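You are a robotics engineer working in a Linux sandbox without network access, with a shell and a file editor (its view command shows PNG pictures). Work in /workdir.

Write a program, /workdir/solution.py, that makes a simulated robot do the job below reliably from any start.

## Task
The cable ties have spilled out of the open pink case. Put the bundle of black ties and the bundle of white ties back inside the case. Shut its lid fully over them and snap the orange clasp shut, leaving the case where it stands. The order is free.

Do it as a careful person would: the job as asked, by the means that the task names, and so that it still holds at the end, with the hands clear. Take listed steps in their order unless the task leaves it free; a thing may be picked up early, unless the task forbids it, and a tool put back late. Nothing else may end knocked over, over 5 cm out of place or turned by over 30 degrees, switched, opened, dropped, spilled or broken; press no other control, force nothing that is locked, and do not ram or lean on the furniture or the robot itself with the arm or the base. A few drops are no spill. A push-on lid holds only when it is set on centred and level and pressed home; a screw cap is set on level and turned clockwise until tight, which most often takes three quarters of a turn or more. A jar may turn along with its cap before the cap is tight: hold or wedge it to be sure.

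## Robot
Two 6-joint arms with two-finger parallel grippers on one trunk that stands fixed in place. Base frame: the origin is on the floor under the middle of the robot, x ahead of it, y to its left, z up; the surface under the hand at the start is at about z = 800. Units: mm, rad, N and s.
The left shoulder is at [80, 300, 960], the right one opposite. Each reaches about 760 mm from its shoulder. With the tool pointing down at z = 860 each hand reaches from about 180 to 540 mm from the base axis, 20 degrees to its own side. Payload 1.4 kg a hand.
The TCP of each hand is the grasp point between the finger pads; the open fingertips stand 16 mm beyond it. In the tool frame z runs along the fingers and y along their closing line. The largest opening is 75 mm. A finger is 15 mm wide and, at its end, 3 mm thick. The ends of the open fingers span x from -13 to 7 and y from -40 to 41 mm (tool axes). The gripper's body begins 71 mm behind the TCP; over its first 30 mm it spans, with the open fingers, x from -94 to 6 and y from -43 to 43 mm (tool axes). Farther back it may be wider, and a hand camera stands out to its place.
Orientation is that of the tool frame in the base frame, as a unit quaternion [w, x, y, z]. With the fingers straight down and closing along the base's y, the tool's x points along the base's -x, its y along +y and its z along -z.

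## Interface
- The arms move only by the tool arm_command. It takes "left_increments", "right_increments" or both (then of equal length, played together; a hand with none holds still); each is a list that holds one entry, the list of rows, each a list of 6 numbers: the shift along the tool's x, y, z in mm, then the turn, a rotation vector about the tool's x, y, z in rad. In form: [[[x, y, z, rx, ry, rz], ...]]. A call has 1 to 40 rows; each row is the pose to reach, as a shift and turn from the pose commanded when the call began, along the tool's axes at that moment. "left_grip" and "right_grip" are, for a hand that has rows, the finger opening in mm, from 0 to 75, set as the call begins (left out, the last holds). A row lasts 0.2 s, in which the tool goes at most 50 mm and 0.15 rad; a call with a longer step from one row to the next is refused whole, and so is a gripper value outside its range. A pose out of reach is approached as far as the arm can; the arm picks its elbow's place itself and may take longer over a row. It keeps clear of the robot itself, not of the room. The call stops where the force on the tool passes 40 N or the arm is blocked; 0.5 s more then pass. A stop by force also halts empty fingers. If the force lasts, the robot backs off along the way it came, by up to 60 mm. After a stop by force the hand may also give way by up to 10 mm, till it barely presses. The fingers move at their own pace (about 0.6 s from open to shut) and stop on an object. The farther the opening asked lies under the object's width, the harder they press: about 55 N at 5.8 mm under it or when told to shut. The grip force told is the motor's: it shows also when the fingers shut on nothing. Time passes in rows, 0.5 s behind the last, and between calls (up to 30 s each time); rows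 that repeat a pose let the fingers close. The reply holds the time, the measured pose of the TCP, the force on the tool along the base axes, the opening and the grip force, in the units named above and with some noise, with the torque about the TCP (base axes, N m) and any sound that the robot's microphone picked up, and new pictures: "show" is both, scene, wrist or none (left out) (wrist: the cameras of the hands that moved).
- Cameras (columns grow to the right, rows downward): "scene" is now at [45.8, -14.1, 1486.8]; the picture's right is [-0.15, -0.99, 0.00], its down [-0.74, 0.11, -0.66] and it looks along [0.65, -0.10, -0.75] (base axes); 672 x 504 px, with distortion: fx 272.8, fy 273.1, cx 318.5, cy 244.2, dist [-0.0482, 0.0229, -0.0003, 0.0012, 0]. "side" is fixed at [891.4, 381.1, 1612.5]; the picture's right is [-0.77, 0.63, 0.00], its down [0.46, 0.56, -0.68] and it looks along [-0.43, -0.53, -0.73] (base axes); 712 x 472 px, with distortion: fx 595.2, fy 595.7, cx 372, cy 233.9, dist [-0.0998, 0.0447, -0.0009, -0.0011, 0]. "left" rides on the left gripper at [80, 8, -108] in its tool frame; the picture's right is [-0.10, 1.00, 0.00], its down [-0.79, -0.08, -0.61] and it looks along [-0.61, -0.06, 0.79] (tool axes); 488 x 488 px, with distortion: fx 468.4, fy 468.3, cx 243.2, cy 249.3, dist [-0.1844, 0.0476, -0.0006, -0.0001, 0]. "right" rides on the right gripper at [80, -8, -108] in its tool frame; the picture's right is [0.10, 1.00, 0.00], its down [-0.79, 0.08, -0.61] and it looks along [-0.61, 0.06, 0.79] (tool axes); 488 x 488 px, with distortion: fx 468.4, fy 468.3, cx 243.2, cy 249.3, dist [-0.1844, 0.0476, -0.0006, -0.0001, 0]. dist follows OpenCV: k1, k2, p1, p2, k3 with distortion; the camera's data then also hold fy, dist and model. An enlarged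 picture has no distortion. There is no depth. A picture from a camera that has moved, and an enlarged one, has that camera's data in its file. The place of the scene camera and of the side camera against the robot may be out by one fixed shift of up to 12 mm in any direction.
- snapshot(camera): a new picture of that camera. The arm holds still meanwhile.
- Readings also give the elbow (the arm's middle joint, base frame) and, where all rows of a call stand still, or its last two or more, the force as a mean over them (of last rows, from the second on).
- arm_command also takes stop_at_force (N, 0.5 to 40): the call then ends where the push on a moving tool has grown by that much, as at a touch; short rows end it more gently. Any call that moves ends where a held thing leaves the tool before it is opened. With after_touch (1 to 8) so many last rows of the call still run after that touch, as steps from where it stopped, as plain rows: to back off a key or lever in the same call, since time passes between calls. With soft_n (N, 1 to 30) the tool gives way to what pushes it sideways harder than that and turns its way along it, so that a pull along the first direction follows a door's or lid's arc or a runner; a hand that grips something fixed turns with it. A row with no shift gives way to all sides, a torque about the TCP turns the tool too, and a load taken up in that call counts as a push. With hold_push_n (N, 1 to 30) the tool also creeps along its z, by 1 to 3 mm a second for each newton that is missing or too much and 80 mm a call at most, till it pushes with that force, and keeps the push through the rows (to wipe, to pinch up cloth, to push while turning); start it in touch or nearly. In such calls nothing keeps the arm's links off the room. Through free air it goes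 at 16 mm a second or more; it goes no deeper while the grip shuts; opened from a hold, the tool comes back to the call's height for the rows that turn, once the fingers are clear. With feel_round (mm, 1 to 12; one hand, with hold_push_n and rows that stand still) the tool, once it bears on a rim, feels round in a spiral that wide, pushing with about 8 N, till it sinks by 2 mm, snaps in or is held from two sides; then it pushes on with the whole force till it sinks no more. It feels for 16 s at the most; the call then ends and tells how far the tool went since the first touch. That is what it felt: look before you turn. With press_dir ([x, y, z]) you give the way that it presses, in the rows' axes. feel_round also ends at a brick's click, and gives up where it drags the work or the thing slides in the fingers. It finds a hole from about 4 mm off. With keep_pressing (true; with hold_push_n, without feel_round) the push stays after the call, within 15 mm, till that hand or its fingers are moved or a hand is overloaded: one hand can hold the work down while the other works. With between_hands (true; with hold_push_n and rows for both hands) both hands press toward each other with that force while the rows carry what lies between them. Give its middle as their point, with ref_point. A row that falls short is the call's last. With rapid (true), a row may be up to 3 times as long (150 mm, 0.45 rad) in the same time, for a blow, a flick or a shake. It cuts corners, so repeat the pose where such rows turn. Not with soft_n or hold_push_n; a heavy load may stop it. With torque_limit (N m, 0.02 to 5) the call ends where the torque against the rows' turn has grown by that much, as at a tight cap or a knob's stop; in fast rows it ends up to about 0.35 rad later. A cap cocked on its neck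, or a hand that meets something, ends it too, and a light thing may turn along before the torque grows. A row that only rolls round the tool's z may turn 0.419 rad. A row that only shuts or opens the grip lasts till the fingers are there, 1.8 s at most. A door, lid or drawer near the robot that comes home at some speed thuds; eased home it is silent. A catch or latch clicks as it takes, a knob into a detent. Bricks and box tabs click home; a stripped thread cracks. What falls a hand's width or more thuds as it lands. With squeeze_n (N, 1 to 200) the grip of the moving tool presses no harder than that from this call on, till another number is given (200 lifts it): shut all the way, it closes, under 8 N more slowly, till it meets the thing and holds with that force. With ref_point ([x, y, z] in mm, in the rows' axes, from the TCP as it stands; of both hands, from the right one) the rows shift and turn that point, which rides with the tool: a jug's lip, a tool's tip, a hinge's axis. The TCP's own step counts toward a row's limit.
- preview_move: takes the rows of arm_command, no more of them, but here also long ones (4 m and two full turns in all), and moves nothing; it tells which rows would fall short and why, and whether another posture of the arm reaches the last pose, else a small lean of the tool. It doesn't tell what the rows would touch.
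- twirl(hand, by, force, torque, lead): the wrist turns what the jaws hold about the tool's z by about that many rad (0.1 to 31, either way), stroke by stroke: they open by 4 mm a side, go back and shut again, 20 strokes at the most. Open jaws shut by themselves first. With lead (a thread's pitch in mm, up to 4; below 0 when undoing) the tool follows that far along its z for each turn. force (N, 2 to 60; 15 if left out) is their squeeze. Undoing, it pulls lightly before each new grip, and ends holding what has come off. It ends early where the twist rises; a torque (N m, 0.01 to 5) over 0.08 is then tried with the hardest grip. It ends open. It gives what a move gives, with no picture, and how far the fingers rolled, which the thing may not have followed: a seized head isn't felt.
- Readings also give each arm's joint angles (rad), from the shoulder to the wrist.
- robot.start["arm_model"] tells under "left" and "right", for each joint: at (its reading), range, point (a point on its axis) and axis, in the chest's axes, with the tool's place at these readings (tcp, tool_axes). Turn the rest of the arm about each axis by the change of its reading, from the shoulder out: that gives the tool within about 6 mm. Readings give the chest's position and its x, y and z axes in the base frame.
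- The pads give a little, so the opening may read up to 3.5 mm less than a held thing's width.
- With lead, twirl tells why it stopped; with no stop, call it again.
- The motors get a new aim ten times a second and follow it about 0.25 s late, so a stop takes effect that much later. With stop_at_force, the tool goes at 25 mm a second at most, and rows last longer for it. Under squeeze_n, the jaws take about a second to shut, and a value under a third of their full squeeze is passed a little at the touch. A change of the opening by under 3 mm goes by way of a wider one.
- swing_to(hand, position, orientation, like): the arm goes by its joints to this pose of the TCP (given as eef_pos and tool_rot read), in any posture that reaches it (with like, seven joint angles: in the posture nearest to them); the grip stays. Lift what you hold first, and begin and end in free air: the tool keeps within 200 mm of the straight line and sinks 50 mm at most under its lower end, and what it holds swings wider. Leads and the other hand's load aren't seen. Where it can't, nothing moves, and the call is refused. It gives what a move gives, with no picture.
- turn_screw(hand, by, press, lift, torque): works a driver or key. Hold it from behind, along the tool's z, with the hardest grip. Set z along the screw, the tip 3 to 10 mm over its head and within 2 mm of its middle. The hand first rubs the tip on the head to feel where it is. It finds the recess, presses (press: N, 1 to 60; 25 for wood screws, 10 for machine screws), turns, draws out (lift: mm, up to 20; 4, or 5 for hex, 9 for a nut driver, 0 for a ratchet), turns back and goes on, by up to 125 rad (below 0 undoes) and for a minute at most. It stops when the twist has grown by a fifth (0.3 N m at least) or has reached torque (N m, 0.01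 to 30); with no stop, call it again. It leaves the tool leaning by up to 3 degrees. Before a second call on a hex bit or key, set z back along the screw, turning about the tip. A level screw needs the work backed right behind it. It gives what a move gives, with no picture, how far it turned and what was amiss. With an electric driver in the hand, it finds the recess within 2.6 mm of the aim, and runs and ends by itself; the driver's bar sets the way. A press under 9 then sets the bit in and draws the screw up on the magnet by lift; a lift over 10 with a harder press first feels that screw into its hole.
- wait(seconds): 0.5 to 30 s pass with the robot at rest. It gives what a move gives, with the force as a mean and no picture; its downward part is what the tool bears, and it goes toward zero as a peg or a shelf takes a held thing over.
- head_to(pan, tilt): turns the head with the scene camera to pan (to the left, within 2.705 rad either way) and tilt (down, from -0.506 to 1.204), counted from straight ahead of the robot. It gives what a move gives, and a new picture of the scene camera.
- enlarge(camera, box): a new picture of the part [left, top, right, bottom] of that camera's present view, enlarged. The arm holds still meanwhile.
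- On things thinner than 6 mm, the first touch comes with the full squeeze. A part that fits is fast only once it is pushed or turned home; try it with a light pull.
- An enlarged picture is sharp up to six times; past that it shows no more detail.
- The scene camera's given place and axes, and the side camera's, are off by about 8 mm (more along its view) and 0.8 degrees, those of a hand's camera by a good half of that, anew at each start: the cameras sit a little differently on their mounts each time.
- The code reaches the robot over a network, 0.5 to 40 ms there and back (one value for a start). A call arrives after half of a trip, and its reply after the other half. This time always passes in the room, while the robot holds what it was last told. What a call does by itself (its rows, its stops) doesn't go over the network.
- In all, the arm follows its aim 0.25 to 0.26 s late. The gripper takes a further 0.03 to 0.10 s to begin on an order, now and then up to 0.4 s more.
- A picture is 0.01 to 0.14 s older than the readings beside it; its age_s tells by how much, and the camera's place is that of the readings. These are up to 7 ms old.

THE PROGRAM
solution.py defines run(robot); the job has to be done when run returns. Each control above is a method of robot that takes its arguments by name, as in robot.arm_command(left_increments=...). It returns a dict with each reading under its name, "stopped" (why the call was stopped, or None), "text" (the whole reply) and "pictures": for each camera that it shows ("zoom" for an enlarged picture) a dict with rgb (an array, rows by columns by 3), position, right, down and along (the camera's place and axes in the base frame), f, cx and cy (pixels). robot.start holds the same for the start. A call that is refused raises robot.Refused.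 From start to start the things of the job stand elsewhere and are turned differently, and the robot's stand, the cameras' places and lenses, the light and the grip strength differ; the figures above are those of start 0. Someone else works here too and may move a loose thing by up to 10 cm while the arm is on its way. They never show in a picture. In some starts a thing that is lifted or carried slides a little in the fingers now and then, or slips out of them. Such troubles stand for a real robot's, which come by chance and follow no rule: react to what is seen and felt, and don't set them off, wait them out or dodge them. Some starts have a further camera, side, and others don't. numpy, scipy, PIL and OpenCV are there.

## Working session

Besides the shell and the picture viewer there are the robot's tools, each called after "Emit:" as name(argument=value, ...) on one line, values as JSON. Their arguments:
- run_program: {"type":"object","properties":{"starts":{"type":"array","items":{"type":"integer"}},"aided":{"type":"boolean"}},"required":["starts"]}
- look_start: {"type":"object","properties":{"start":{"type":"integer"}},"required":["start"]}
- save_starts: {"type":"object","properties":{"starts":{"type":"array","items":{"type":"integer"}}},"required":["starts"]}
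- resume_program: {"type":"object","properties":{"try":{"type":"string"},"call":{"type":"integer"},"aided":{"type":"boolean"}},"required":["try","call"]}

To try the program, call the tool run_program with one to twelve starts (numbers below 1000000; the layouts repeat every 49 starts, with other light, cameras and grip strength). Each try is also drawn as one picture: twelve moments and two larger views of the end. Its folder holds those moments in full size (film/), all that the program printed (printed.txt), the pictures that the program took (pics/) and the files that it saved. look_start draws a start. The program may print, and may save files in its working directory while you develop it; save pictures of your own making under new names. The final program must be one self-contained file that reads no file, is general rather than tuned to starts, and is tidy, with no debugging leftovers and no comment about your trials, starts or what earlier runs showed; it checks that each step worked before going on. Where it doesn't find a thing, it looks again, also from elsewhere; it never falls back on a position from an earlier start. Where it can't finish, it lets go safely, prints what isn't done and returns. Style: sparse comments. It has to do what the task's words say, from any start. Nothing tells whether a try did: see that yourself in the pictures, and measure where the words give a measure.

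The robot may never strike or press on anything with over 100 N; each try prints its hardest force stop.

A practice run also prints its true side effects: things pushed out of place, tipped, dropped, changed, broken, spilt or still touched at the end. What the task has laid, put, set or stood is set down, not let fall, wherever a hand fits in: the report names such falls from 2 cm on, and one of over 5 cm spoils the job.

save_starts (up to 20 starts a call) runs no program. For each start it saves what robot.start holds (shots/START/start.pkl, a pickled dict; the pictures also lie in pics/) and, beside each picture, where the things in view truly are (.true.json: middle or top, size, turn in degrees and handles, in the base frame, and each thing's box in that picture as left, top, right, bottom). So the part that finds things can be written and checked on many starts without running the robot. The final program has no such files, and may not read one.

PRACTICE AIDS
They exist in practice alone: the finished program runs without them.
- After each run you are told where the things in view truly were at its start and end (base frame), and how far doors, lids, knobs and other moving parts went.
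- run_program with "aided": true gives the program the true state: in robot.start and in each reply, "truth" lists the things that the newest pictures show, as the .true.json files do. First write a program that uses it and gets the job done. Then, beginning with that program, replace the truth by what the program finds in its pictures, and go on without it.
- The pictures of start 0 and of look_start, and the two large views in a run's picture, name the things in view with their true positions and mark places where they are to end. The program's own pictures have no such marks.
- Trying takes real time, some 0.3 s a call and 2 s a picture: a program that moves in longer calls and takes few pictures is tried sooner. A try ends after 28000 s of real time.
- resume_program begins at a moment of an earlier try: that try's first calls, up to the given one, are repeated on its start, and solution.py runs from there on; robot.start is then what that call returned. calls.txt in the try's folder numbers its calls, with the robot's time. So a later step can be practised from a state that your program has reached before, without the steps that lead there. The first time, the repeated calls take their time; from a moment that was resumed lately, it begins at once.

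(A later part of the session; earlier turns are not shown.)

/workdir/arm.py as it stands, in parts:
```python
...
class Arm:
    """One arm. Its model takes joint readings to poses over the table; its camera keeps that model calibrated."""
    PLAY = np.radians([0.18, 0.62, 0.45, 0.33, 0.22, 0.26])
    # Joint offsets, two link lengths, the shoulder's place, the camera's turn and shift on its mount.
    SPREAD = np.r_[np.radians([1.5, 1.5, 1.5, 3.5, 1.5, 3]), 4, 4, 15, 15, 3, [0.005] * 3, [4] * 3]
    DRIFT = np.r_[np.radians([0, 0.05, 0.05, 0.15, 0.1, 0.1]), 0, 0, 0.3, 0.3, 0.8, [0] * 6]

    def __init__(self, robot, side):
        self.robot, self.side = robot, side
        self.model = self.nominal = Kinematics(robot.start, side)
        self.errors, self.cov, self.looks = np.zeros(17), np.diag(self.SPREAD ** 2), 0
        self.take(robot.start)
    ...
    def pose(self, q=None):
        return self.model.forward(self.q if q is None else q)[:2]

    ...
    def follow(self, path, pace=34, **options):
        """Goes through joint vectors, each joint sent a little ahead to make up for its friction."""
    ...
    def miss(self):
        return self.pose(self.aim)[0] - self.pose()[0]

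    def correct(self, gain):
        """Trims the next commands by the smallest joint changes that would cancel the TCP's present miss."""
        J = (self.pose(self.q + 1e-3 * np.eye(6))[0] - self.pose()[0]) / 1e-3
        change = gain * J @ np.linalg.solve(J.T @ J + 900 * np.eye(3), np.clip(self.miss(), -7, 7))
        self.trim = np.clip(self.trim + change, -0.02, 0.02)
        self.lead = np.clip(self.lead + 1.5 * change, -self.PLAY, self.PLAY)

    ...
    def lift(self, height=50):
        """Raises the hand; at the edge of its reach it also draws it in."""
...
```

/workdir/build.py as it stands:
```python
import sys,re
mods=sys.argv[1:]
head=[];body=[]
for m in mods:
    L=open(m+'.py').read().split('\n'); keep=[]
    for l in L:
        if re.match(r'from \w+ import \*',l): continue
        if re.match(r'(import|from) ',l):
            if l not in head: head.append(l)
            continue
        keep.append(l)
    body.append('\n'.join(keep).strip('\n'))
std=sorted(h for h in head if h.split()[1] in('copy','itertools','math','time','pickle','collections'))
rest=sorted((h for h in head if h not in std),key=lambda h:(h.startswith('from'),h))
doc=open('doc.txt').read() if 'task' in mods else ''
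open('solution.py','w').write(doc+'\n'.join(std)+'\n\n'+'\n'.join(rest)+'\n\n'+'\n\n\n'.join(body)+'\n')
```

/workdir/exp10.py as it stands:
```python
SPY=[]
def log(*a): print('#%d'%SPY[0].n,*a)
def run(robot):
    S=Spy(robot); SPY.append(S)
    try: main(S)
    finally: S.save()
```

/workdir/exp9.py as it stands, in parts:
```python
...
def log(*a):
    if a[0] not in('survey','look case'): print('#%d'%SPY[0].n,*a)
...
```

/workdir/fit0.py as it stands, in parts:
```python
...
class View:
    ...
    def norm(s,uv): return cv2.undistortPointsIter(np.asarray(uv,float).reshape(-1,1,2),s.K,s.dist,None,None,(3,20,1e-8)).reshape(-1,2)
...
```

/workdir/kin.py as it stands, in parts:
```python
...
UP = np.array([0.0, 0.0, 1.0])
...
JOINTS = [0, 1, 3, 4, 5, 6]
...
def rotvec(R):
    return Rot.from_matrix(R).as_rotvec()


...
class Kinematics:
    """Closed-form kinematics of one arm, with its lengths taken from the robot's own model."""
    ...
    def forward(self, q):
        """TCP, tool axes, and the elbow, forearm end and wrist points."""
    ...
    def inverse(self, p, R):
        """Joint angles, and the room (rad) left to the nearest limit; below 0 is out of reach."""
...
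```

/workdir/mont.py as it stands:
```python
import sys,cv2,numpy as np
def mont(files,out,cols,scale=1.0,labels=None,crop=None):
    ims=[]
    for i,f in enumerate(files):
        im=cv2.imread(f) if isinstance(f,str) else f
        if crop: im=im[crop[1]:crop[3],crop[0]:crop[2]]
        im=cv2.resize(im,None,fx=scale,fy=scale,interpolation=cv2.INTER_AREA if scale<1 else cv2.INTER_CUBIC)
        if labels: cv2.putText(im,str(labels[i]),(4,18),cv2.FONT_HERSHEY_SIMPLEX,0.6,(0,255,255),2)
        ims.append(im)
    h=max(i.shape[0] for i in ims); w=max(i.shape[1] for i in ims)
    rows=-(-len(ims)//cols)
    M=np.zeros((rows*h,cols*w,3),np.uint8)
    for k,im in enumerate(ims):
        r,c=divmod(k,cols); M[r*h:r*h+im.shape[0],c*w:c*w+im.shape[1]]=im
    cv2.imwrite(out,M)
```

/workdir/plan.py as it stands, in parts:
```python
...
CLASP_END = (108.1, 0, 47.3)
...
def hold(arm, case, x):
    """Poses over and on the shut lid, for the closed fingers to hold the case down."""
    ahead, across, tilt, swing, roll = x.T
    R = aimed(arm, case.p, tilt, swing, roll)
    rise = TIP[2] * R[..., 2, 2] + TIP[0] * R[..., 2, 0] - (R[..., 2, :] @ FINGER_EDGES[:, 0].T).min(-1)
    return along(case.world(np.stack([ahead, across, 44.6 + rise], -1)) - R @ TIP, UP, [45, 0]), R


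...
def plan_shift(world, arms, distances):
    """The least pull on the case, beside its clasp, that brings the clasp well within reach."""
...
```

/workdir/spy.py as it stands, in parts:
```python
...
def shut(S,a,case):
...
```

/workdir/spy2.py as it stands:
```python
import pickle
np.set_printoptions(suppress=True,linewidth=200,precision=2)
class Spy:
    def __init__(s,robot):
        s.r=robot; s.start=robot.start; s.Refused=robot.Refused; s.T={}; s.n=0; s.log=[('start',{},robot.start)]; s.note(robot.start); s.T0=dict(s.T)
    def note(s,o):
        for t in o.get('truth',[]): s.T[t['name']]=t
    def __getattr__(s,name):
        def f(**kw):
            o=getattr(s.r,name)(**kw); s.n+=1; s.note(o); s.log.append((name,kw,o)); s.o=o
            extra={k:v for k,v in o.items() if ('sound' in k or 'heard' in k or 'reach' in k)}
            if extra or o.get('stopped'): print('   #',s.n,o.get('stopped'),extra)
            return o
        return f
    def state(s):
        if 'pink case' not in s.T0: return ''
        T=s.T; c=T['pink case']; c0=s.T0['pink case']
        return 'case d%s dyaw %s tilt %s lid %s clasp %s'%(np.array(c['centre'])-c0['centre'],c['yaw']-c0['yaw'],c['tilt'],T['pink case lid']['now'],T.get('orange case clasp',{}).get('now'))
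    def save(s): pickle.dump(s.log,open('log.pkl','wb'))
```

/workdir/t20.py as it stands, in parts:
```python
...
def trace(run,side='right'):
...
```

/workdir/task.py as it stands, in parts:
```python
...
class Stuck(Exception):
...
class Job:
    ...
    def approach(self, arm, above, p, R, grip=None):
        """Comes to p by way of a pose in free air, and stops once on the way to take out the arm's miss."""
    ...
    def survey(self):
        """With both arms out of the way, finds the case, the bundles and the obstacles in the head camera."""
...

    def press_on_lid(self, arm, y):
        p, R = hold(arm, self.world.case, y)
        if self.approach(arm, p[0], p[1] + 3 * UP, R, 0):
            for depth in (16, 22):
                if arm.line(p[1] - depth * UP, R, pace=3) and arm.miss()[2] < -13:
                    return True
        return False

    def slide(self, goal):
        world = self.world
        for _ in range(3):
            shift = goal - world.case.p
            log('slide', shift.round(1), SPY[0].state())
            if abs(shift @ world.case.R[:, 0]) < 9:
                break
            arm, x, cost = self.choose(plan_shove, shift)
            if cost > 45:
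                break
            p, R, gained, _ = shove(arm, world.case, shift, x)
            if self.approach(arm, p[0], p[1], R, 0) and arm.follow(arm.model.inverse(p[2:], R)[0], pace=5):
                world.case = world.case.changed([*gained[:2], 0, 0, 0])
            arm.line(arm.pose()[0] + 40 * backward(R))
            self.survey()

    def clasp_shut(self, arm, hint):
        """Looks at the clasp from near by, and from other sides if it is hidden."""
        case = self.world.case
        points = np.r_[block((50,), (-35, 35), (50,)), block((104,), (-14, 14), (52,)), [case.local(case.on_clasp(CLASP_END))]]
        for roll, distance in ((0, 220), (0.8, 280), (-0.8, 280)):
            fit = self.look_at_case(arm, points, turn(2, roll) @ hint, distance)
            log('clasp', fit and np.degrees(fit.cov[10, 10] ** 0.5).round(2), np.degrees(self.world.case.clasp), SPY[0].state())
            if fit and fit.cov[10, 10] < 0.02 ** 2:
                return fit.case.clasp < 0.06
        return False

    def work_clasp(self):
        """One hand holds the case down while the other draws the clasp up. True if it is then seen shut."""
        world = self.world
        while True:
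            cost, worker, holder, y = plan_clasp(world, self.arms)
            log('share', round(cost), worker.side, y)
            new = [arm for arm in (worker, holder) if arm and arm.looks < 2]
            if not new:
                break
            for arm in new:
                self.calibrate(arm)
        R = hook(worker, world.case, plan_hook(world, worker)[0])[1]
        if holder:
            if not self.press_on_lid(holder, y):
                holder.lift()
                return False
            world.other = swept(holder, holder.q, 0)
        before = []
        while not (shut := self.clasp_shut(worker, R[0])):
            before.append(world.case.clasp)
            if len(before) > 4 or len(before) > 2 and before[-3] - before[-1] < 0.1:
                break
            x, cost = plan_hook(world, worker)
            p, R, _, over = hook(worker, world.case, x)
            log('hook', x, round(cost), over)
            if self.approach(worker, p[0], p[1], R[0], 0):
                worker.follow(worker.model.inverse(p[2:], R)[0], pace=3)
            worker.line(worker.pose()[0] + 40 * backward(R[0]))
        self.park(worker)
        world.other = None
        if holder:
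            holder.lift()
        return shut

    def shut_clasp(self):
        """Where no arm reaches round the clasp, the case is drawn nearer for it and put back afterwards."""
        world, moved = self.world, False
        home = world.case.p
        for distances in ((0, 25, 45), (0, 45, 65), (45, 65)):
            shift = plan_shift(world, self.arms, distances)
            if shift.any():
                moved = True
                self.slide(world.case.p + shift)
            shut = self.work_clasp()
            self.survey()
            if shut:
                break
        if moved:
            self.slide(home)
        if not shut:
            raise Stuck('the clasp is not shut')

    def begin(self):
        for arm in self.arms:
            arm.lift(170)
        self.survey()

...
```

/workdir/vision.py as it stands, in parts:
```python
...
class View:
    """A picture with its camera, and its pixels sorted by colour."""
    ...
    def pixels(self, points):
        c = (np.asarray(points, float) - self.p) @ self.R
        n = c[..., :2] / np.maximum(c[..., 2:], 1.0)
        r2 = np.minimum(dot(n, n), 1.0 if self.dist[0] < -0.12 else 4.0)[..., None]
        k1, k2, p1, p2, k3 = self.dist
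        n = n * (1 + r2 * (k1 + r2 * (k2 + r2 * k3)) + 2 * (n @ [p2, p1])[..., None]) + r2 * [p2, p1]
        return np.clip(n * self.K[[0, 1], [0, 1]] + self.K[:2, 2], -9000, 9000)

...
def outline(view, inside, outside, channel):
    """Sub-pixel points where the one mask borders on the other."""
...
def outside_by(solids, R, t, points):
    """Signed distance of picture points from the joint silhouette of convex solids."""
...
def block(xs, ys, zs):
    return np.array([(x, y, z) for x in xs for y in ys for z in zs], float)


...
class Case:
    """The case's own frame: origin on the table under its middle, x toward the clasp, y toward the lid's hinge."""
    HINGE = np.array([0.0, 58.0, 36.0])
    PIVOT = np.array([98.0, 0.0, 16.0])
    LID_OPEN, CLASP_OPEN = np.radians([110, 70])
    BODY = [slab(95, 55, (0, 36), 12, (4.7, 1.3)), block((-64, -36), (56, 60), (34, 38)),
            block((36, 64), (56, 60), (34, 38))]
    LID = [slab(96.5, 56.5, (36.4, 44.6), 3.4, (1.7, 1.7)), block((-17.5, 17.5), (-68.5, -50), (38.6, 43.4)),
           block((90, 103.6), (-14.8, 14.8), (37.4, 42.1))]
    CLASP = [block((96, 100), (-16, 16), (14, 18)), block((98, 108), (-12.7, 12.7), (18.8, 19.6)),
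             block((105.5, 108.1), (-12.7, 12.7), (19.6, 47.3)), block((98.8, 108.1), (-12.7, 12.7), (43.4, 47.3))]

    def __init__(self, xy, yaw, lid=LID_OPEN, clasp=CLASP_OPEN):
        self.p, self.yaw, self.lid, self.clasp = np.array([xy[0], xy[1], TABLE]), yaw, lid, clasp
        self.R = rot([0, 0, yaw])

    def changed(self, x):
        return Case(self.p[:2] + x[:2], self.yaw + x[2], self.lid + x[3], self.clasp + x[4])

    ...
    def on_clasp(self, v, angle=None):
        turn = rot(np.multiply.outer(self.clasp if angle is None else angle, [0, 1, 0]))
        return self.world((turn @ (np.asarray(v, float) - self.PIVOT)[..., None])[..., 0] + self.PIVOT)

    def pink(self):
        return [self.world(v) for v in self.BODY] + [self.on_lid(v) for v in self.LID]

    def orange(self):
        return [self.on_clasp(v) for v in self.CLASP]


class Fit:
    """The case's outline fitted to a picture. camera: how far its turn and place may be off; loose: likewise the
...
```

```bash
cd /workdir; grep -v "^$" runs/025_start44/printed.txt | head -28 | cut -c1-130; grep -v "^$" runs/025_start33/printed.txt | head -26 | cut -c1-130; cat > t32.py <<'EOF'
import pickle,sys
from task import *
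from mont import mont
np.set_printoptions(suppress=True,precision=1,linewidth=200)
def truth_fit(L,i):
    o=L[i][2]; pic=list(o['pictures'].values())[0]; v=View(pic)
    T={}
    for l in L[:i+1]:
        for t in l[2].get('truth',[]): T[t['name']]=t
    c=T['pink case']; case=Case(c['centre'],np.radians(c['yaw']),np.radians(T['pink case lid']['now']),np.radians(T['orange case clasp']['now']))
    return v,case
def draw(f,k=5,r=45):
    v=f.view; m=v.pixels(f.case.on_clasp((104,0,42))).astype(int); x0,y0=np.maximum(m-r,0)
    im=cv2.resize(v.rgb[y0:y0+2*r,x0:x0+2*r].astype(np.uint8)[...,::-1],None,fx=k,fy=k,interpolation=cv2.INTER_CUBIC)
    for S,col in((f.case.orange(),(0,255,0)),(f.case.pink()[3:],(255,255,0))):
        for s in S: cv2.polylines(im,[cv2.convexHull(((v.pixels(s)+.5-[x0,y0])*k).astype(np.int32))],True,col,1)
    return im
if __name__=='__main__':
    ims=[];lab=[]
    for run,I in eval(sys.argv[1]):
        L=pickle.load(open(f'runs/{run}/log.pkl','rb'))
        for i in I:
            v,case=truth_fit(L,i); f=Fit(v,case,(0.1,25),(0,0,0,0),(20,6,2,1.2)); g=Fit(f.view,case,(0.06,15),(0,0,.1,.3))
            ims.append(draw(f)); lab.append('%d %.0f>%.1f l%.1f'%(i,np.degrees(case.clasp),np.degrees(g.case.clasp),np.degrees(g.case.lid)))
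    mont(ims,'v/a.png',4,1,lab)
EOF
python3 t32.py "[('025_start44',[180,182,184,198]),('025_start33',[115,117,130,158]),('025_start40',[51,53,66]),('021_start47',[47])]"
```

```text
#4 plan_lid right [-44.65  24.01   0.75   0.32   0.01   0.19] 4.4
#8 plan_lid right [-44.65  23.78   0.76   0.27   0.01  -0.03] 4.1
   # 12 None {'heard': 'thud'}
#17 lid 0.2929752517790759 case d[ 0. -2.  0.] dyaw 1.0 tilt 0 lid -0.0 clasp 70.0
#17 slide [-38.   24.2   0. ] case d[ 0. -2.  0.] dyaw 1.0 tilt 0 lid -0.0 clasp 70.0
#17 plan_shove right [-36.5   16.4    0.8   -0.25  -0.07] 7.3
#28 slide [-4.   5.1  0. ] case d[-34.  17.   0.] dyaw 0.0 tilt 0 lid -0.0 clasp 70.0
#28 share 26 right [-42.95   0.44   0.75   0.08  -0.92]
#32 share 29 right [-67.26   0.51   0.62   0.01  -1.1 ]
#42 clasp 2.88 75.25455517174893 case d[-26.   9.   0.] dyaw 1.0 tilt 0 lid -0.0 clasp 70.0
#44 clasp 3.7 69.92557394947862 case d[-26.   9.   0.] dyaw 1.0 tilt 0 lid -0.0 clasp 70.0
#46 clasp 3.55 71.60644354380467 case d[-26.   9.   0.] dyaw 1.0 tilt 0 lid -0.0 clasp 70.0
#46 hook [11.8   0.61 -0.25  1.88] 34 2.0768601313874613
#55 clasp 2.6 28.64441549209847 case d[-26.   9.   0.] dyaw 1.0 tilt 0 lid -0.0 clasp 23.6
#57 clasp 7.93 25.77218926105152 case d[-26.   9.   0.] dyaw 1.0 tilt 0 lid -0.0 clasp 23.6
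#59 clasp 2.21 27.989352084457295 case d[-26.   9.   0.] dyaw 1.0 tilt 0 lid -0.0 clasp 23.6
#59 hook [12.    0.83  0.08 -0.18] 7 1.3395295935525104
   # 60 None {'right hand out of reach, approached as far as the arm can': 'row 5 (row 5: the arm would meet the other arm; short 
#63 clasp 2.54 26.25000404681987 case d[-26.   9.   0.] dyaw 1.0 tilt 0 lid -0.0 clasp 23.7
#65 clasp 2.49 24.91590030962771 case d[-26.   9.   0.] dyaw 1.0 tilt 0 lid -0.0 clasp 23.7
#67 clasp 4.31 22.899014652422657 case d[-26.   9.   0.] dyaw 1.0 tilt 0 lid -0.0 clasp 23.7
#67 hook [12.    0.83  0.06 -0.14] 7 1.2396868178934108
#78 clasp 2.83 5.629541313058824 case d[-27.   8.   0.] dyaw 0.0 tilt 0 lid -0.0 clasp 0.0
#80 clasp 1.63 5.929379635910997 case d[-27.   8.   0.] dyaw 0.0 tilt 0 lid -0.0 clasp 0.0
#82 clasp 3.51 6.147613604649906 case d[-27.   8.   0.] dyaw 0.0 tilt 0 lid -0.0 clasp 0.0
#82 hook [12.    0.8   0.01  0.17] 4 0.8741409976645346
#92 clasp 3.25 6.65912048446248 case d[-28.   7.   0.] dyaw 0.0 tilt 0 lid -0.0 clasp 0.0
#94 clasp 1.36 4.794163783924885 case d[-27.   7.   0.] dyaw 0.0 tilt 0 lid -0.0 clasp 0.0
#4 plan_lid right [-45.12  24.21   0.83   0.34   0.02   0.35] 5.1
#8 plan_lid right [-46.64  23.87   0.86   0.37   0.04   0.04] 5.3
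   # 12 None {'heard': 'thud'}
#17 lid 0.20943543098032702 case d[ 0. -4.  0.] dyaw 2.0 tilt 0 lid -0.0 clasp 70.0
#17 slide [-37.5  24.9   0. ] case d[ 0. -4.  0.] dyaw 2.0 tilt 0 lid -0.0 clasp 70.0
#17 plan_shove right [-26.37  20.     0.73  -0.69   1.9 ] 15.3
#26 slide [-1.5  8.9  0. ] case d[-36.  12.   0.] dyaw 1.0 tilt 0 lid -0.0 clasp 70.0
#26 share 44 right [-40.84   0.22   0.96   0.01  -0.61]
#30 share 48 right [-65.07  -1.16   0.71   0.01  -1.02]
#40 clasp 3.1 73.52041965620839 case d[-31.   7.   0.] dyaw 2.0 tilt 0 lid -0.0 clasp 70.0
#42 clasp 3.64 70.39678943798005 case d[-31.   7.   0.] dyaw 2.0 tilt 0 lid -0.0 clasp 70.0
#44 clasp 4.98 72.65345844598123 case d[-31.   7.   0.] dyaw 2.0 tilt 0 lid -0.0 clasp 70.0
#44 hook [ 7.57  0.72 -0.25  1.82] 57 2.190513736672145
#54 clasp 5.58 55.55029309245944 case d[-31.   6.   0.] dyaw 2.0 tilt 0 lid -0.0 clasp 44.1
#56 clasp 4.07 44.593231257414104 case d[-31.   6.   0.] dyaw 2.0 tilt 0 lid -0.0 clasp 44.2
#58 clasp 6.31 43.65579098190798 case d[-31.   6.   0.] dyaw 2.0 tilt 0 lid -0.0 clasp 44.2
#58 hook [12.    0.75 -0.3   1.66] 11 1.728242484605351
#66 clasp 3.27 6.493599753575607 case d[-32.   6.   0.] dyaw 2.0 tilt 0 lid -0.0 clasp 0.0
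#68 clasp 4.11 8.930507051744216 case d[-32.   6.   0.] dyaw 2.0 tilt 0 lid -0.0 clasp 0.0
#70 clasp 2.14 6.231024133479251 case d[-32.   6.   0.] dyaw 2.0 tilt 0 lid -0.0 clasp 0.0
#70 hook [12.    0.9   0.02 -0.26] 5 1.049528369848458
#80 clasp 2.26 4.873807443293321 case d[-32.   5.   0.] dyaw 2.0 tilt 0 lid -0.0 clasp 0.0
#82 clasp 1.08 6.775483032415383 case d[-32.   5.   0.] dyaw 2.0 tilt 0 lid -0.0 clasp 0.0
#82 hook [11.99  0.91  0.04 -0.23] 5 1.0628496321257086
   # 83 None {'right hand out of reach, approached as far as the arm can': 'row 2 (row 2: the arm would meet the other arm; short 
#86 clasp 3.35 3.668175184598552 case d[-32.   5.   0.] dyaw 2.0 tilt 0 lid -0.0 clasp 0.0Traceback (most recent call last):
  File "/workdir/t32.py", line 23, in <module>
    v,case=truth_fit(L,i); f=Fit(v,case,(0.1,25),(0,0,0,0),(20,6,2,1.2)); g=Fit(f.view,case,(0.06,15),(0,0,.1,.3))
           ~~~~~~~~~^^^^^
  File "/workdir/t32.py", line 6, in truth_fit
    o=L[i][2]; pic=list(o['pictures'].values())[0]; v=View(pic)
                   ~~~~~~~~~~~~~~~~~~~~~~~~~~~~^^^
IndexError: list index out of range
```

View /workdir/v/a.png

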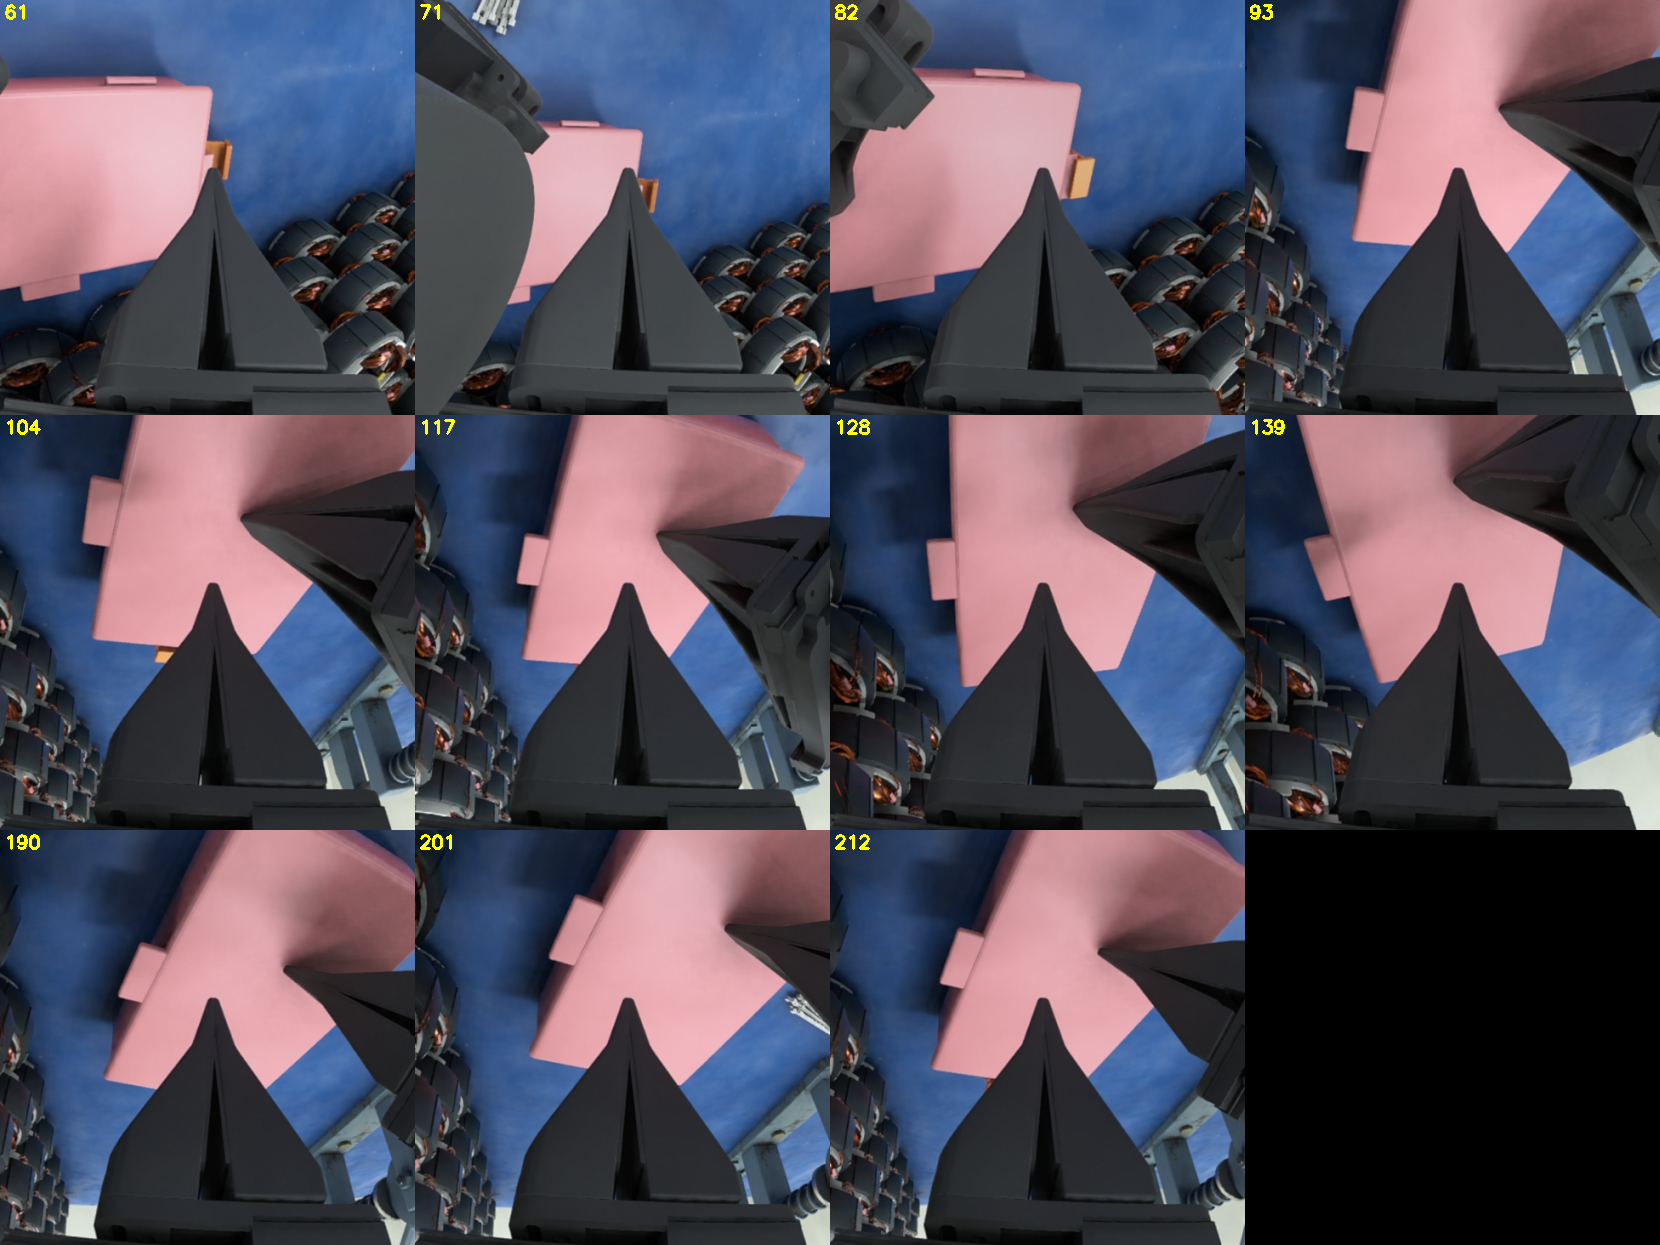

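```bash
cd /workdir; python3 t32.py "[('025_start44',[180,182,184,198]),('025_start33',[115,117,130,158]),('025_start40',[51,53,66]),('020_start47',[47])]" && echo ok
```

```text
ok
```

View /workdir/v/a.png

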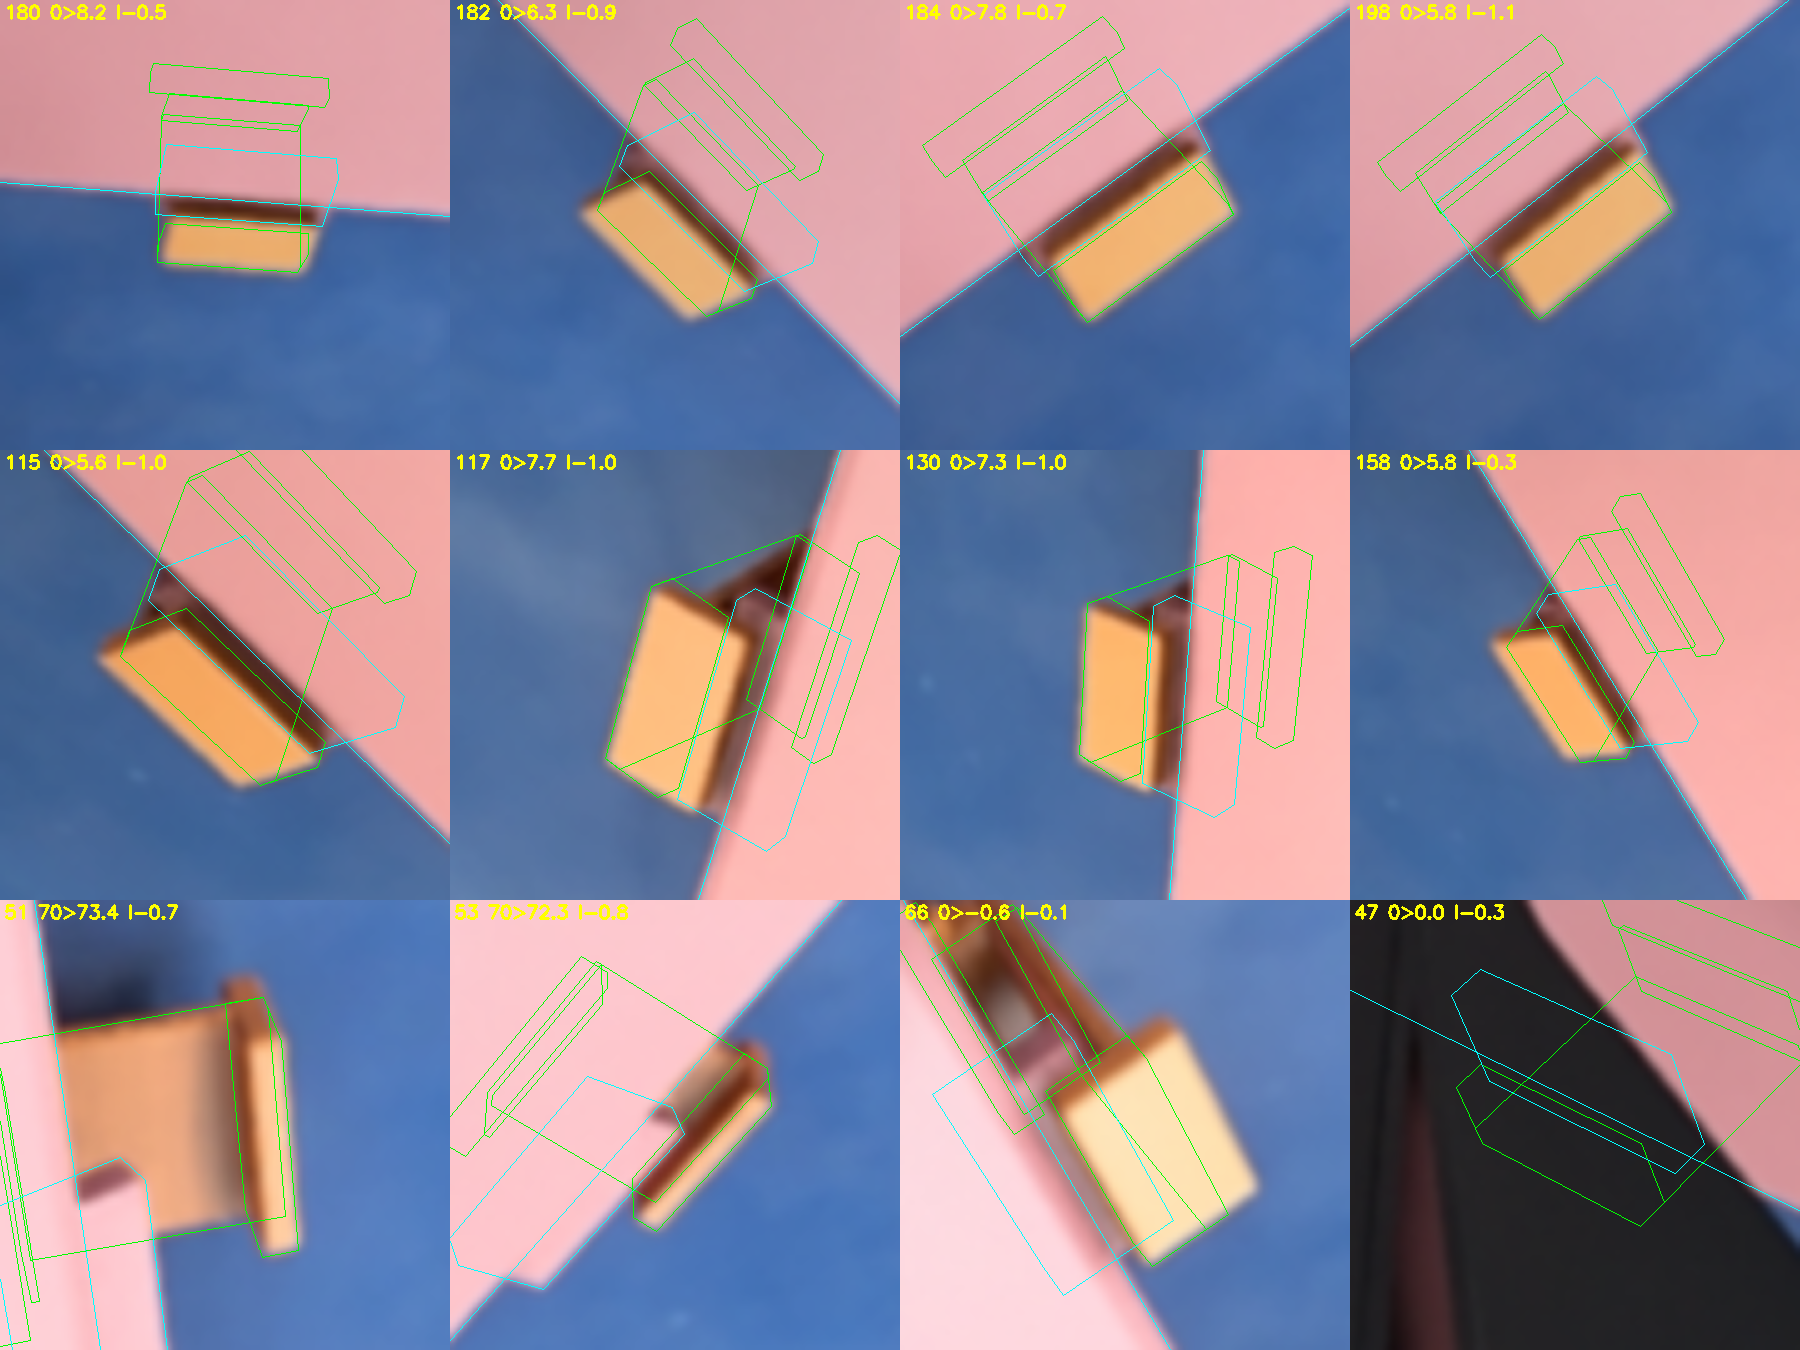

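```bash
cd /workdir; cat > t33.py <<'EOF'
from t32 import *
from scipy.optimize import least_squares
D=[]
for run in('025_start44','025_start33','025_start40','021_start32','021_start47','020_start47','019_start28','019_start29'):
    L=pickle.load(open(f'runs/{run}/log.pkl','rb')); n=0
    for i,l in enumerate(L):
        if l[0]=='snapshot' and any(t['name']=='orange case clasp' for t in l[2].get('truth',[])):
            v,case=truth_fit(L,i)
            if run[:3]=='025' and i>140: continue
            f=Fit(v,case,(0.1,25),(0,0,0,0),(20,6,2,1.2))
            if not f.good or f.share<.85: continue
            r,g,b=np.moveaxis(v.rgb,-1,0)
            rim=outline(v,v.warm,v.blue,r-b); seam=outline(v,v.orange,v.warm&~v.orange,g-b)
            R,t=f.view.R.T,-f.view.R.T@f.view.p; d=np.linalg.norm(case.p-f.view.p)
            near=lambda P:P[np.abs(outside_by(case.orange(),R,t,P))*d<7]
            rim,seam=near(rim),near(seam); pink=outside_by(case.pink(),R,t,rim)*d
            D.append((case,R,t,np.linalg.norm(case.on_clasp(CLASP_END)-f.view.p),rim[pink>1],seam,run,i))
    print(run,len(D),[t for t in L[-1][2].get('truth',[]) if 'clasp' in t['name']])
pickle.dump(D,open('v/claspdata.pkl','wb'))
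EOF
python3 t33.py; cat > t34.py <<'EOF'
from t32 import *
from scipy.optimize import least_squares
D=pickle.load(open('v/claspdata.pkl','rb'))
def model(x): return Case.CLASP[:2]+[block((x[0],x[1]),(-x[2],x[2]),(19.6,x[6])),block((x[3],x[4]),(-x[7],x[7]),(x[5],x[6]))]
def res(x):
    M=model(x); return np.concatenate([outside_by([c.on_clasp(m) for m in M],R,t,rim)*d for c,R,t,d,rim,seam,_,_ in D])
x0=np.array([105.5,108.1,12.7,98.8,110,43.4,47.3,12.7])
np.set_printoptions(precision=2)
o=least_squares(res,x0,loss='cauchy',f_scale=.4,diff_step=1e-3); print(o.x,np.median(np.abs(o.fun)),np.percentile(np.abs(o.fun),90),len(o.fun))
x0[4]=108.1; r=res(x0); print(np.median(np.abs(r)),np.percentile(np.abs(r),90))
EOF
python3 t34.py
```

```text
025_start44 26 [{'name': 'orange case clasp', 'centre': [719.0, -206.0, 829.0], 'handles': [[724.0, -207.0, 845.0]], 'moves': 'turns', 'axis': [0.17, 0.99, 0.0], 'pivot': [713.0, -205.0, 816.0], 'now': 0.0, 'shut_open': [0.0, 70.0]}]
025_start33 50 [{'name': 'orange case clasp', 'centre': [744.0, -199.0, 829.0], 'handles': [[749.0, -200.0, 845.0]], 'moves': 'turns', 'axis': [0.25, 0.97, 0.0], 'pivot': [739.0, -198.0, 816.0], 'now': 0.1, 'shut_open': [0.0, 70.0]}]
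025_start40 58 [{'name': 'orange case clasp', 'centre': [715.0, -158.0, 829.0], 'handles': [[719.0, -156.0, 845.0]], 'moves': 'turns', 'axis': [-0.51, 0.86, 0.0], 'pivot': [710.0, -161.0, 816.0], 'now': 0.0, 'shut_open': [0.0, 70.0]}]
021_start32 63 [{'name': 'orange case clasp', 'centre': [594.0, -189.0, 829.0], 'handles': [[600.0, -189.0, 845.0]], 'moves': 'turns', 'axis': [0.01, 1.0, 0.0], 'pivot': [588.0, -189.0, 816.0], 'now': 1.8, 'shut_open': [0.0, 70.0]}]
021_start47 68 [{'name': 'orange case clasp', 'centre': [535.0, -85.0, 829.0], 'handles': [[540.0, -84.0, 845.0]], 'moves': 'turns', 'axis': [-0.16, 0.99, 0.0], 'pivot': [530.0, -86.0, 816.0], 'now': 0.0, 'shut_open': [0.0, 70.0]}]
020_start47 74 [{'name': 'orange case clasp', 'centre': [535.0, -81.0, 829.0], 'handles': [[540.0, -80.0, 845.0]], 'moves': 'turns', 'axis': [-0.17, 0.99, 0.0], 'pivot': [529.0, -82.0, 816.0], 'now': 0.0, 'shut_open': [0.0, 70.0]}]
019_start28 83 [{'name': 'orange case clasp', 'centre': [433.0, -140.0, 829.0], 'handles': [[433.0, -145.0, 845.0]], 'moves': 'turns', 'axis': [1.0, -0.07, 0.0], 'pivot': [434.0, -134.0, 816.0], 'now': 0.0, 'shut_open': [0.0, 70.0]}]
019_start29 92 [{'name': 'orange case clasp', 'centre': [520.0, -65.0, 824.0], 'handles': [[520.0, -77.0, 836.0]], 'moves': 'turns', 'axis': [1.0, 0.02, 0.0], 'pivot': [520.0, -54.0, 816.0], 'now': 29.7, 'shut_open': [0.0, 70.0]}]
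[105.5  107.8   12.55  98.42 111.63  43.57  47.03  12.72] 0.2007831054391061 0.5175415483894416 2398
0.35174506878527473 2.183769991914132
```

```bash
cd /workdir; python3 - <<'EOF'
s=open('vision.py').read()
s=s.replace("block((105.5, 108.1), (-12.7, 12.7), (19.6, 47.3)), block((98.8, 108.1), (-12.7, 12.7), (43.4, 47.3))]","block((105.5, 107.8), (-12.6, 12.6), (19.6, 47)), block((98.4, 111.6), (-12.7, 12.7), (43.6, 47))]")
open('vision.py','w').write(s)
EOF
cat > t35.py <<'EOF'
from t32 import *
rng=np.random.default_rng(0)
for run in('025_start44','025_start33','025_start40','022_start44','021_start32','019_start29'):
    L=pickle.load(open(f'runs/{run}/log.pkl','rb')); out=[];out2=[]
    for i,l in enumerate(L):
        if l[0] in('snapshot','enlarge') and i>9:
            v,case=truth_fit(L,i)
            if l[0]=='snapshot': v=Fit(v,case,(0.1,25),(0,0,0,0),(20,6,2,1.2)).view; g=Fit(v,Case(case.p,case.yaw,case.lid),(0.06,15),(0,0,.1,.3))
            else: v=Fit(v,case,(0.012,9),(0,0,0,0),(15,5,1.2)).view; g=Fit(v,Case(case.p,case.yaw,case.lid),(0,0),(20,.1,.15,.3),(15,5,1.2))
            if g.good: (out if l[0]=='snapshot' else out2).append('%.0f>%.1f(%.0f)'%(np.degrees(case.clasp),np.degrees(g.case.clasp),np.degrees(g.cov[10,10]**.5)))
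    print(run,*out); print('   scene',*out2)
EOF
python3 t35.py
```

```text
025_start44 70>70.0(17) 70>70.1(2) 70>70.8(3) 70>68.8(4) 70>71.3(5) 24>21.6(2) 24>36.6(3) 24>21.6(2) 24>25.1(2) 24>24.1(2) 24>22.3(4) 0>0.4(2) 0>1.0(1) 0>-0.5(3) 0>1.9(3) 0>1.0(1) 0>51.1(7) 0>44.4(10) 0>0.4(2) 0>29.1(8) 0>39.7(9) 0>0.6(1) 0>36.2(3) 0>22.9(6) 0>1.3(1) 0>46.7(9) 0>-2.6(3) 0>1.3(2) 0>-0.4(4) 0>-2.4(3) 0>-1.0(3) 0>1.3(2) 0>55.6(5)
   scene 70>68.2(2) 70>68.4(2) 0>-0.3(2) 0>-0.3(2) 0>-0.2(2) 0>-0.2(2) 0>-0.3(2) 0>-0.5(2)
025_start33 70>70.0(17) 70>70.1(2) 70>72.0(3) 70>69.7(4) 70>72.2(4) 44>52.0(3) 44>44.7(2) 44>56.4(8) 0>0.3(3) 0>0.3(2) 0>-0.3(2) 0>0.7(2) 0>1.1(1) 0>1.6(3) 0>1.2(1) 0>0.9(2) 0>1.6(1) 0>0.7(1) 0>1.5(1) 0>-1.3(2) 0>1.0(1) 0>1.1(3) 0>2.2(2) 0>1.3(2) 0>3.7(3) 0>11.9(4) 0>1.2(1) 0>-0.2(4) 0>-1.1(3) 0>1.3(1) 0>0.8(2)
   scene 70>69.3(2) 70>69.0(2) 0>-0.9(2) 0>-0.9(2) 0>-0.8(2) 0>-1.2(2) 0>-0.7(2)
025_start40 70>70.9(2) 70>69.3(1) 70>72.5(2) 70>72.7(2) 70>71.9(2) 0>0.5(1)
   scene 70>69.6(2) 70>70.3(2) 70>69.7(2) 0>0.4(1) 0>0.1(1)
022_start44 70>70.0(17) 70>69.8(2) 70>73.5(2) 55>62.9(3) 4>2.7(1) 0>0.0(17) 0>-3.3(6) 0>70.0(17) 0>70.0(17) 0>70.0(17) 0>0.0(17) 0>0.0(17) 0>0.4(5)
   scene 70>68.5(2) 70>68.4(2) 70>69.1(2) 70>68.4(2) 0>-0.7(2) 0>-0.4(2) 0>-0.4(2) 0>-0.6(2) 0>-0.5(2) 0>-0.5(2) 0>-0.6(2)
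021_start32 70>70.0(17) 70>69.4(2) 70>69.2(8)
   scene 70>69.1(2)
019_start29 70>49.4(5) 70>70.0(1) 70>69.9(1) 70>69.7(1) 70>69.5(1) 70>70.0(17) 70>70.3(1)
   scene 70>70.1(1) 70>69.9(2)
```

```bash
cd /workdir; cat t20.py; cat > t36.py <<'EOF'
from t20 import *
X=[];Y=[]
for run in('025_start44','025_start33','024_start44'):
  L=pickle.load(open(f'runs/{run}/log.pkl','rb'))
  for side in('right','left'):
    try: T=trace(run,side)
    except Exception as e: print(e); continue
    K=Kinematics(L[0][2],side)
    for i,qc,q,o in T:
        qm=np.array(o[side+'_joint angles'])[JOINTS]; p,R,_=K.forward(qm); P,RR,_=K.forward(qm+1e-4*np.eye(6))
        J=np.c_[(P-p)/1e-4/1000,rotvec(RR@R.T)/1e-4]
        tau=J@np.r_[o[side+'_contact_force'],o[side+'_moment']]
        X.append(qc[-1]-qm); Y.append(tau)
X,Y=np.array(X),np.array(Y); ok=np.abs(X).max(1)<.08; X,Y=X[ok],Y[ok]
for j in range(6):
    a=np.polyfit(X[:,j],Y[:,j],1); print(j,a.round(2),np.corrcoef(X[:,j],Y[:,j])[0,1].round(2),X[:,j].std().round(4),len(X))
EOF
python3 t36.py
```

```text
import pickle,sys
from kin import *
quat_matrix=lambda q:Rot.from_quat([q[1],q[2],q[3],q[0]]).as_matrix()
np.set_printoptions(suppress=True,precision=2,linewidth=200)
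def trace(run,side='right'):
    L=pickle.load(open(f'runs/{run}/log.pkl','rb')); K=Kinematics(L[0][2],side)
    rd=lambda o:(np.array(o[side+'_eef_pos']),quat_matrix(o[side+'_tool_rot']))
    cmd=rd(L[0][2]); out=[]
    for i,(n,kw,o) in enumerate(L):
        if n=='arm_command' and side+'_increments' in kw:
            rows=np.array(kw[side+'_increments'][0]); P=cmd[0]+rows[:,:3]@cmd[1].T; R=cmd[1]@rot(rows[:,3:])
            qc=K.inverse(P,R)[0]; cmd=P[-1],R[-1]
            if o['stopped'] or any('out of reach' in k for k in o): cmd=rd(o)
            out.append((i,qc,K.inverse(*rd(o))[0],o))
    return out
if __name__=='__main__':
    T=trace(sys.argv[1]); a,b=eval(sys.argv[2]); prev=None
    for i,qc,q,o in T:
        if prev is not None and a<=i<=b: print(i,len(qc),'dcmd',np.degrees(qc[-1]-prev[0]),'dq',np.degrees(q-prev[1]),'cmd-q',np.degrees(qc[-1]-q))
        prev=qc[-1],q
0 [-23.01   0.01] -0.21 0.0042 411
1 [-15.85   0.11] -0.24 0.0186 411
2 [-6.6  0.4] -0.08 0.0244 411
3 [-16.12   0.38] -0.14 0.0149 411
4 [-3.53 -0.01] -0.13 0.0072 411
5 [-3.6  -0.01] -0.16 0.0081 411
```

```bash
cd /workdir; python3 - <<'EOF'
s=open('arm.py').read()
s=s.replace('''        J = (self.pose(self.q + 1e-3 * np.eye(6))[0] - self.pose()[0]) / 1e-3
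        change''','''        J = self.jacobian()
        change''')
s=s.replace('''    def correct(''','''    def jacobian(self):
        return (self.pose(self.q + 1e-3 * np.eye(6))[0] - self.pose()[0]) / 1e-3

    def press(self, depth):
        """Aims that much lower in the way that the joints give, so that the push goes straight down."""
        J = self.jacobian()
        give = self.GIVE * J[:, 2]
        return self.follow([self.aim - depth * give / (give @ J[:, 2])], pace=3)

    def correct(''')
s=s.replace('''    # Joint offsets, two''','''    GIVE = np.array([1, 1, 1, 2.5, 5, 5])
    # Joint offsets, two''')
open('arm.py','w').write(s)
s=open('task.py').read()
a=s.index("    def press_on_lid("); b=s.index("    def slide(")
s=s[:a]+'''    def press_on_lid(self, arm, y):
        p, R = hold(arm, self.world.case, y)
        return (self.approach(arm, p[0], p[1] + 3 * UP, R, 0)
                and any(arm.press(depth) and arm.miss()[2] < -13 for depth in (19, 7)))

'''+s[b:]
s=s.replace("if fit and fit.cov[10, 10] < 0.02 ** 2:","if fit and fit.cov[10, 10] < 0.1 ** 2:")
s=s.replace("""            if self.approach(worker, p[0], p[1], R[0], 0):
                worker.follow(worker.model.inverse(p[2:], R)[0], pace=3)
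""","""            if self.approach(worker, p[0], p[1], R[0], 0) and worker.follow(worker.model.inverse(p[2:], R)[0], pace=3):
                world.case.clasp = 0.0
""")
s=s.replace("while not (shut := self.clasp_shut(worker, R[0])):","while not self.clasp_shut(worker, R[0]):")
s=s.replace("""            holder.lift()
        return shut
""","""            holder.lift()
""").replace("""                holder.lift()
                return False
""","""                holder.lift()
                return
""").replace(" draws the clasp up. True if it is then seen shut."," draws the clasp up.")
a=s.index("    def shut_clasp("); b=s.index("    def begin(")
s=s[:a]+'''    def shut_clasp(self):
        """Where no arm reaches round the clasp, the case is drawn nearer for it and put back afterwards."""
        world, moved = self.world, False
        home = world.case.p
        for distances in ((0, 25, 45), (0, 25, 45), (25,), (0,)):
            shift = plan_shift(world, self.arms, distances)
            if shift.any():
                moved = True
                self.slide(world.case.p + shift)
            self.work_clasp()
            self.survey()
            log('clasp in survey', np.degrees(world.case.clasp), SPY[0].state())
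            if world.case.clasp < 0.06:
                break
        if moved:
            self.slide(home)
        if world.case.clasp > 0.06 or world.case.lid > 0.04:
            raise Stuck('the clasp is not shut over the lid')

'''+s[b:]
open('task.py','w').write(s)
s=open('exp10.py').read().replace("def log(*a): print('#%d'%SPY[0].n,*a)","def log(*a): print('#%d'%SPY[0].n,*a,file=LOG,flush=True)\nLOG=open('log.txt','w')"); open('exp10.py','w').write(s)
s=open('spy2.py').read().replace("print('   #',s.n,o.get('stopped'),extra)","log('   !!',o.get('stopped'),extra)"); open('spy2.py','w').write(s)
EOF
python3 build.py kin vision arm world plan task spy2 exp10; cat exp10.py
```

```text
SPY=[]
def log(*a): print('#%d'%SPY[0].n,*a,file=LOG,flush=True)
LOG=open('log.txt','w')
def run(robot):
    S=Spy(robot); SPY.append(S)
    try: main(S)
    finally: S.save()
```

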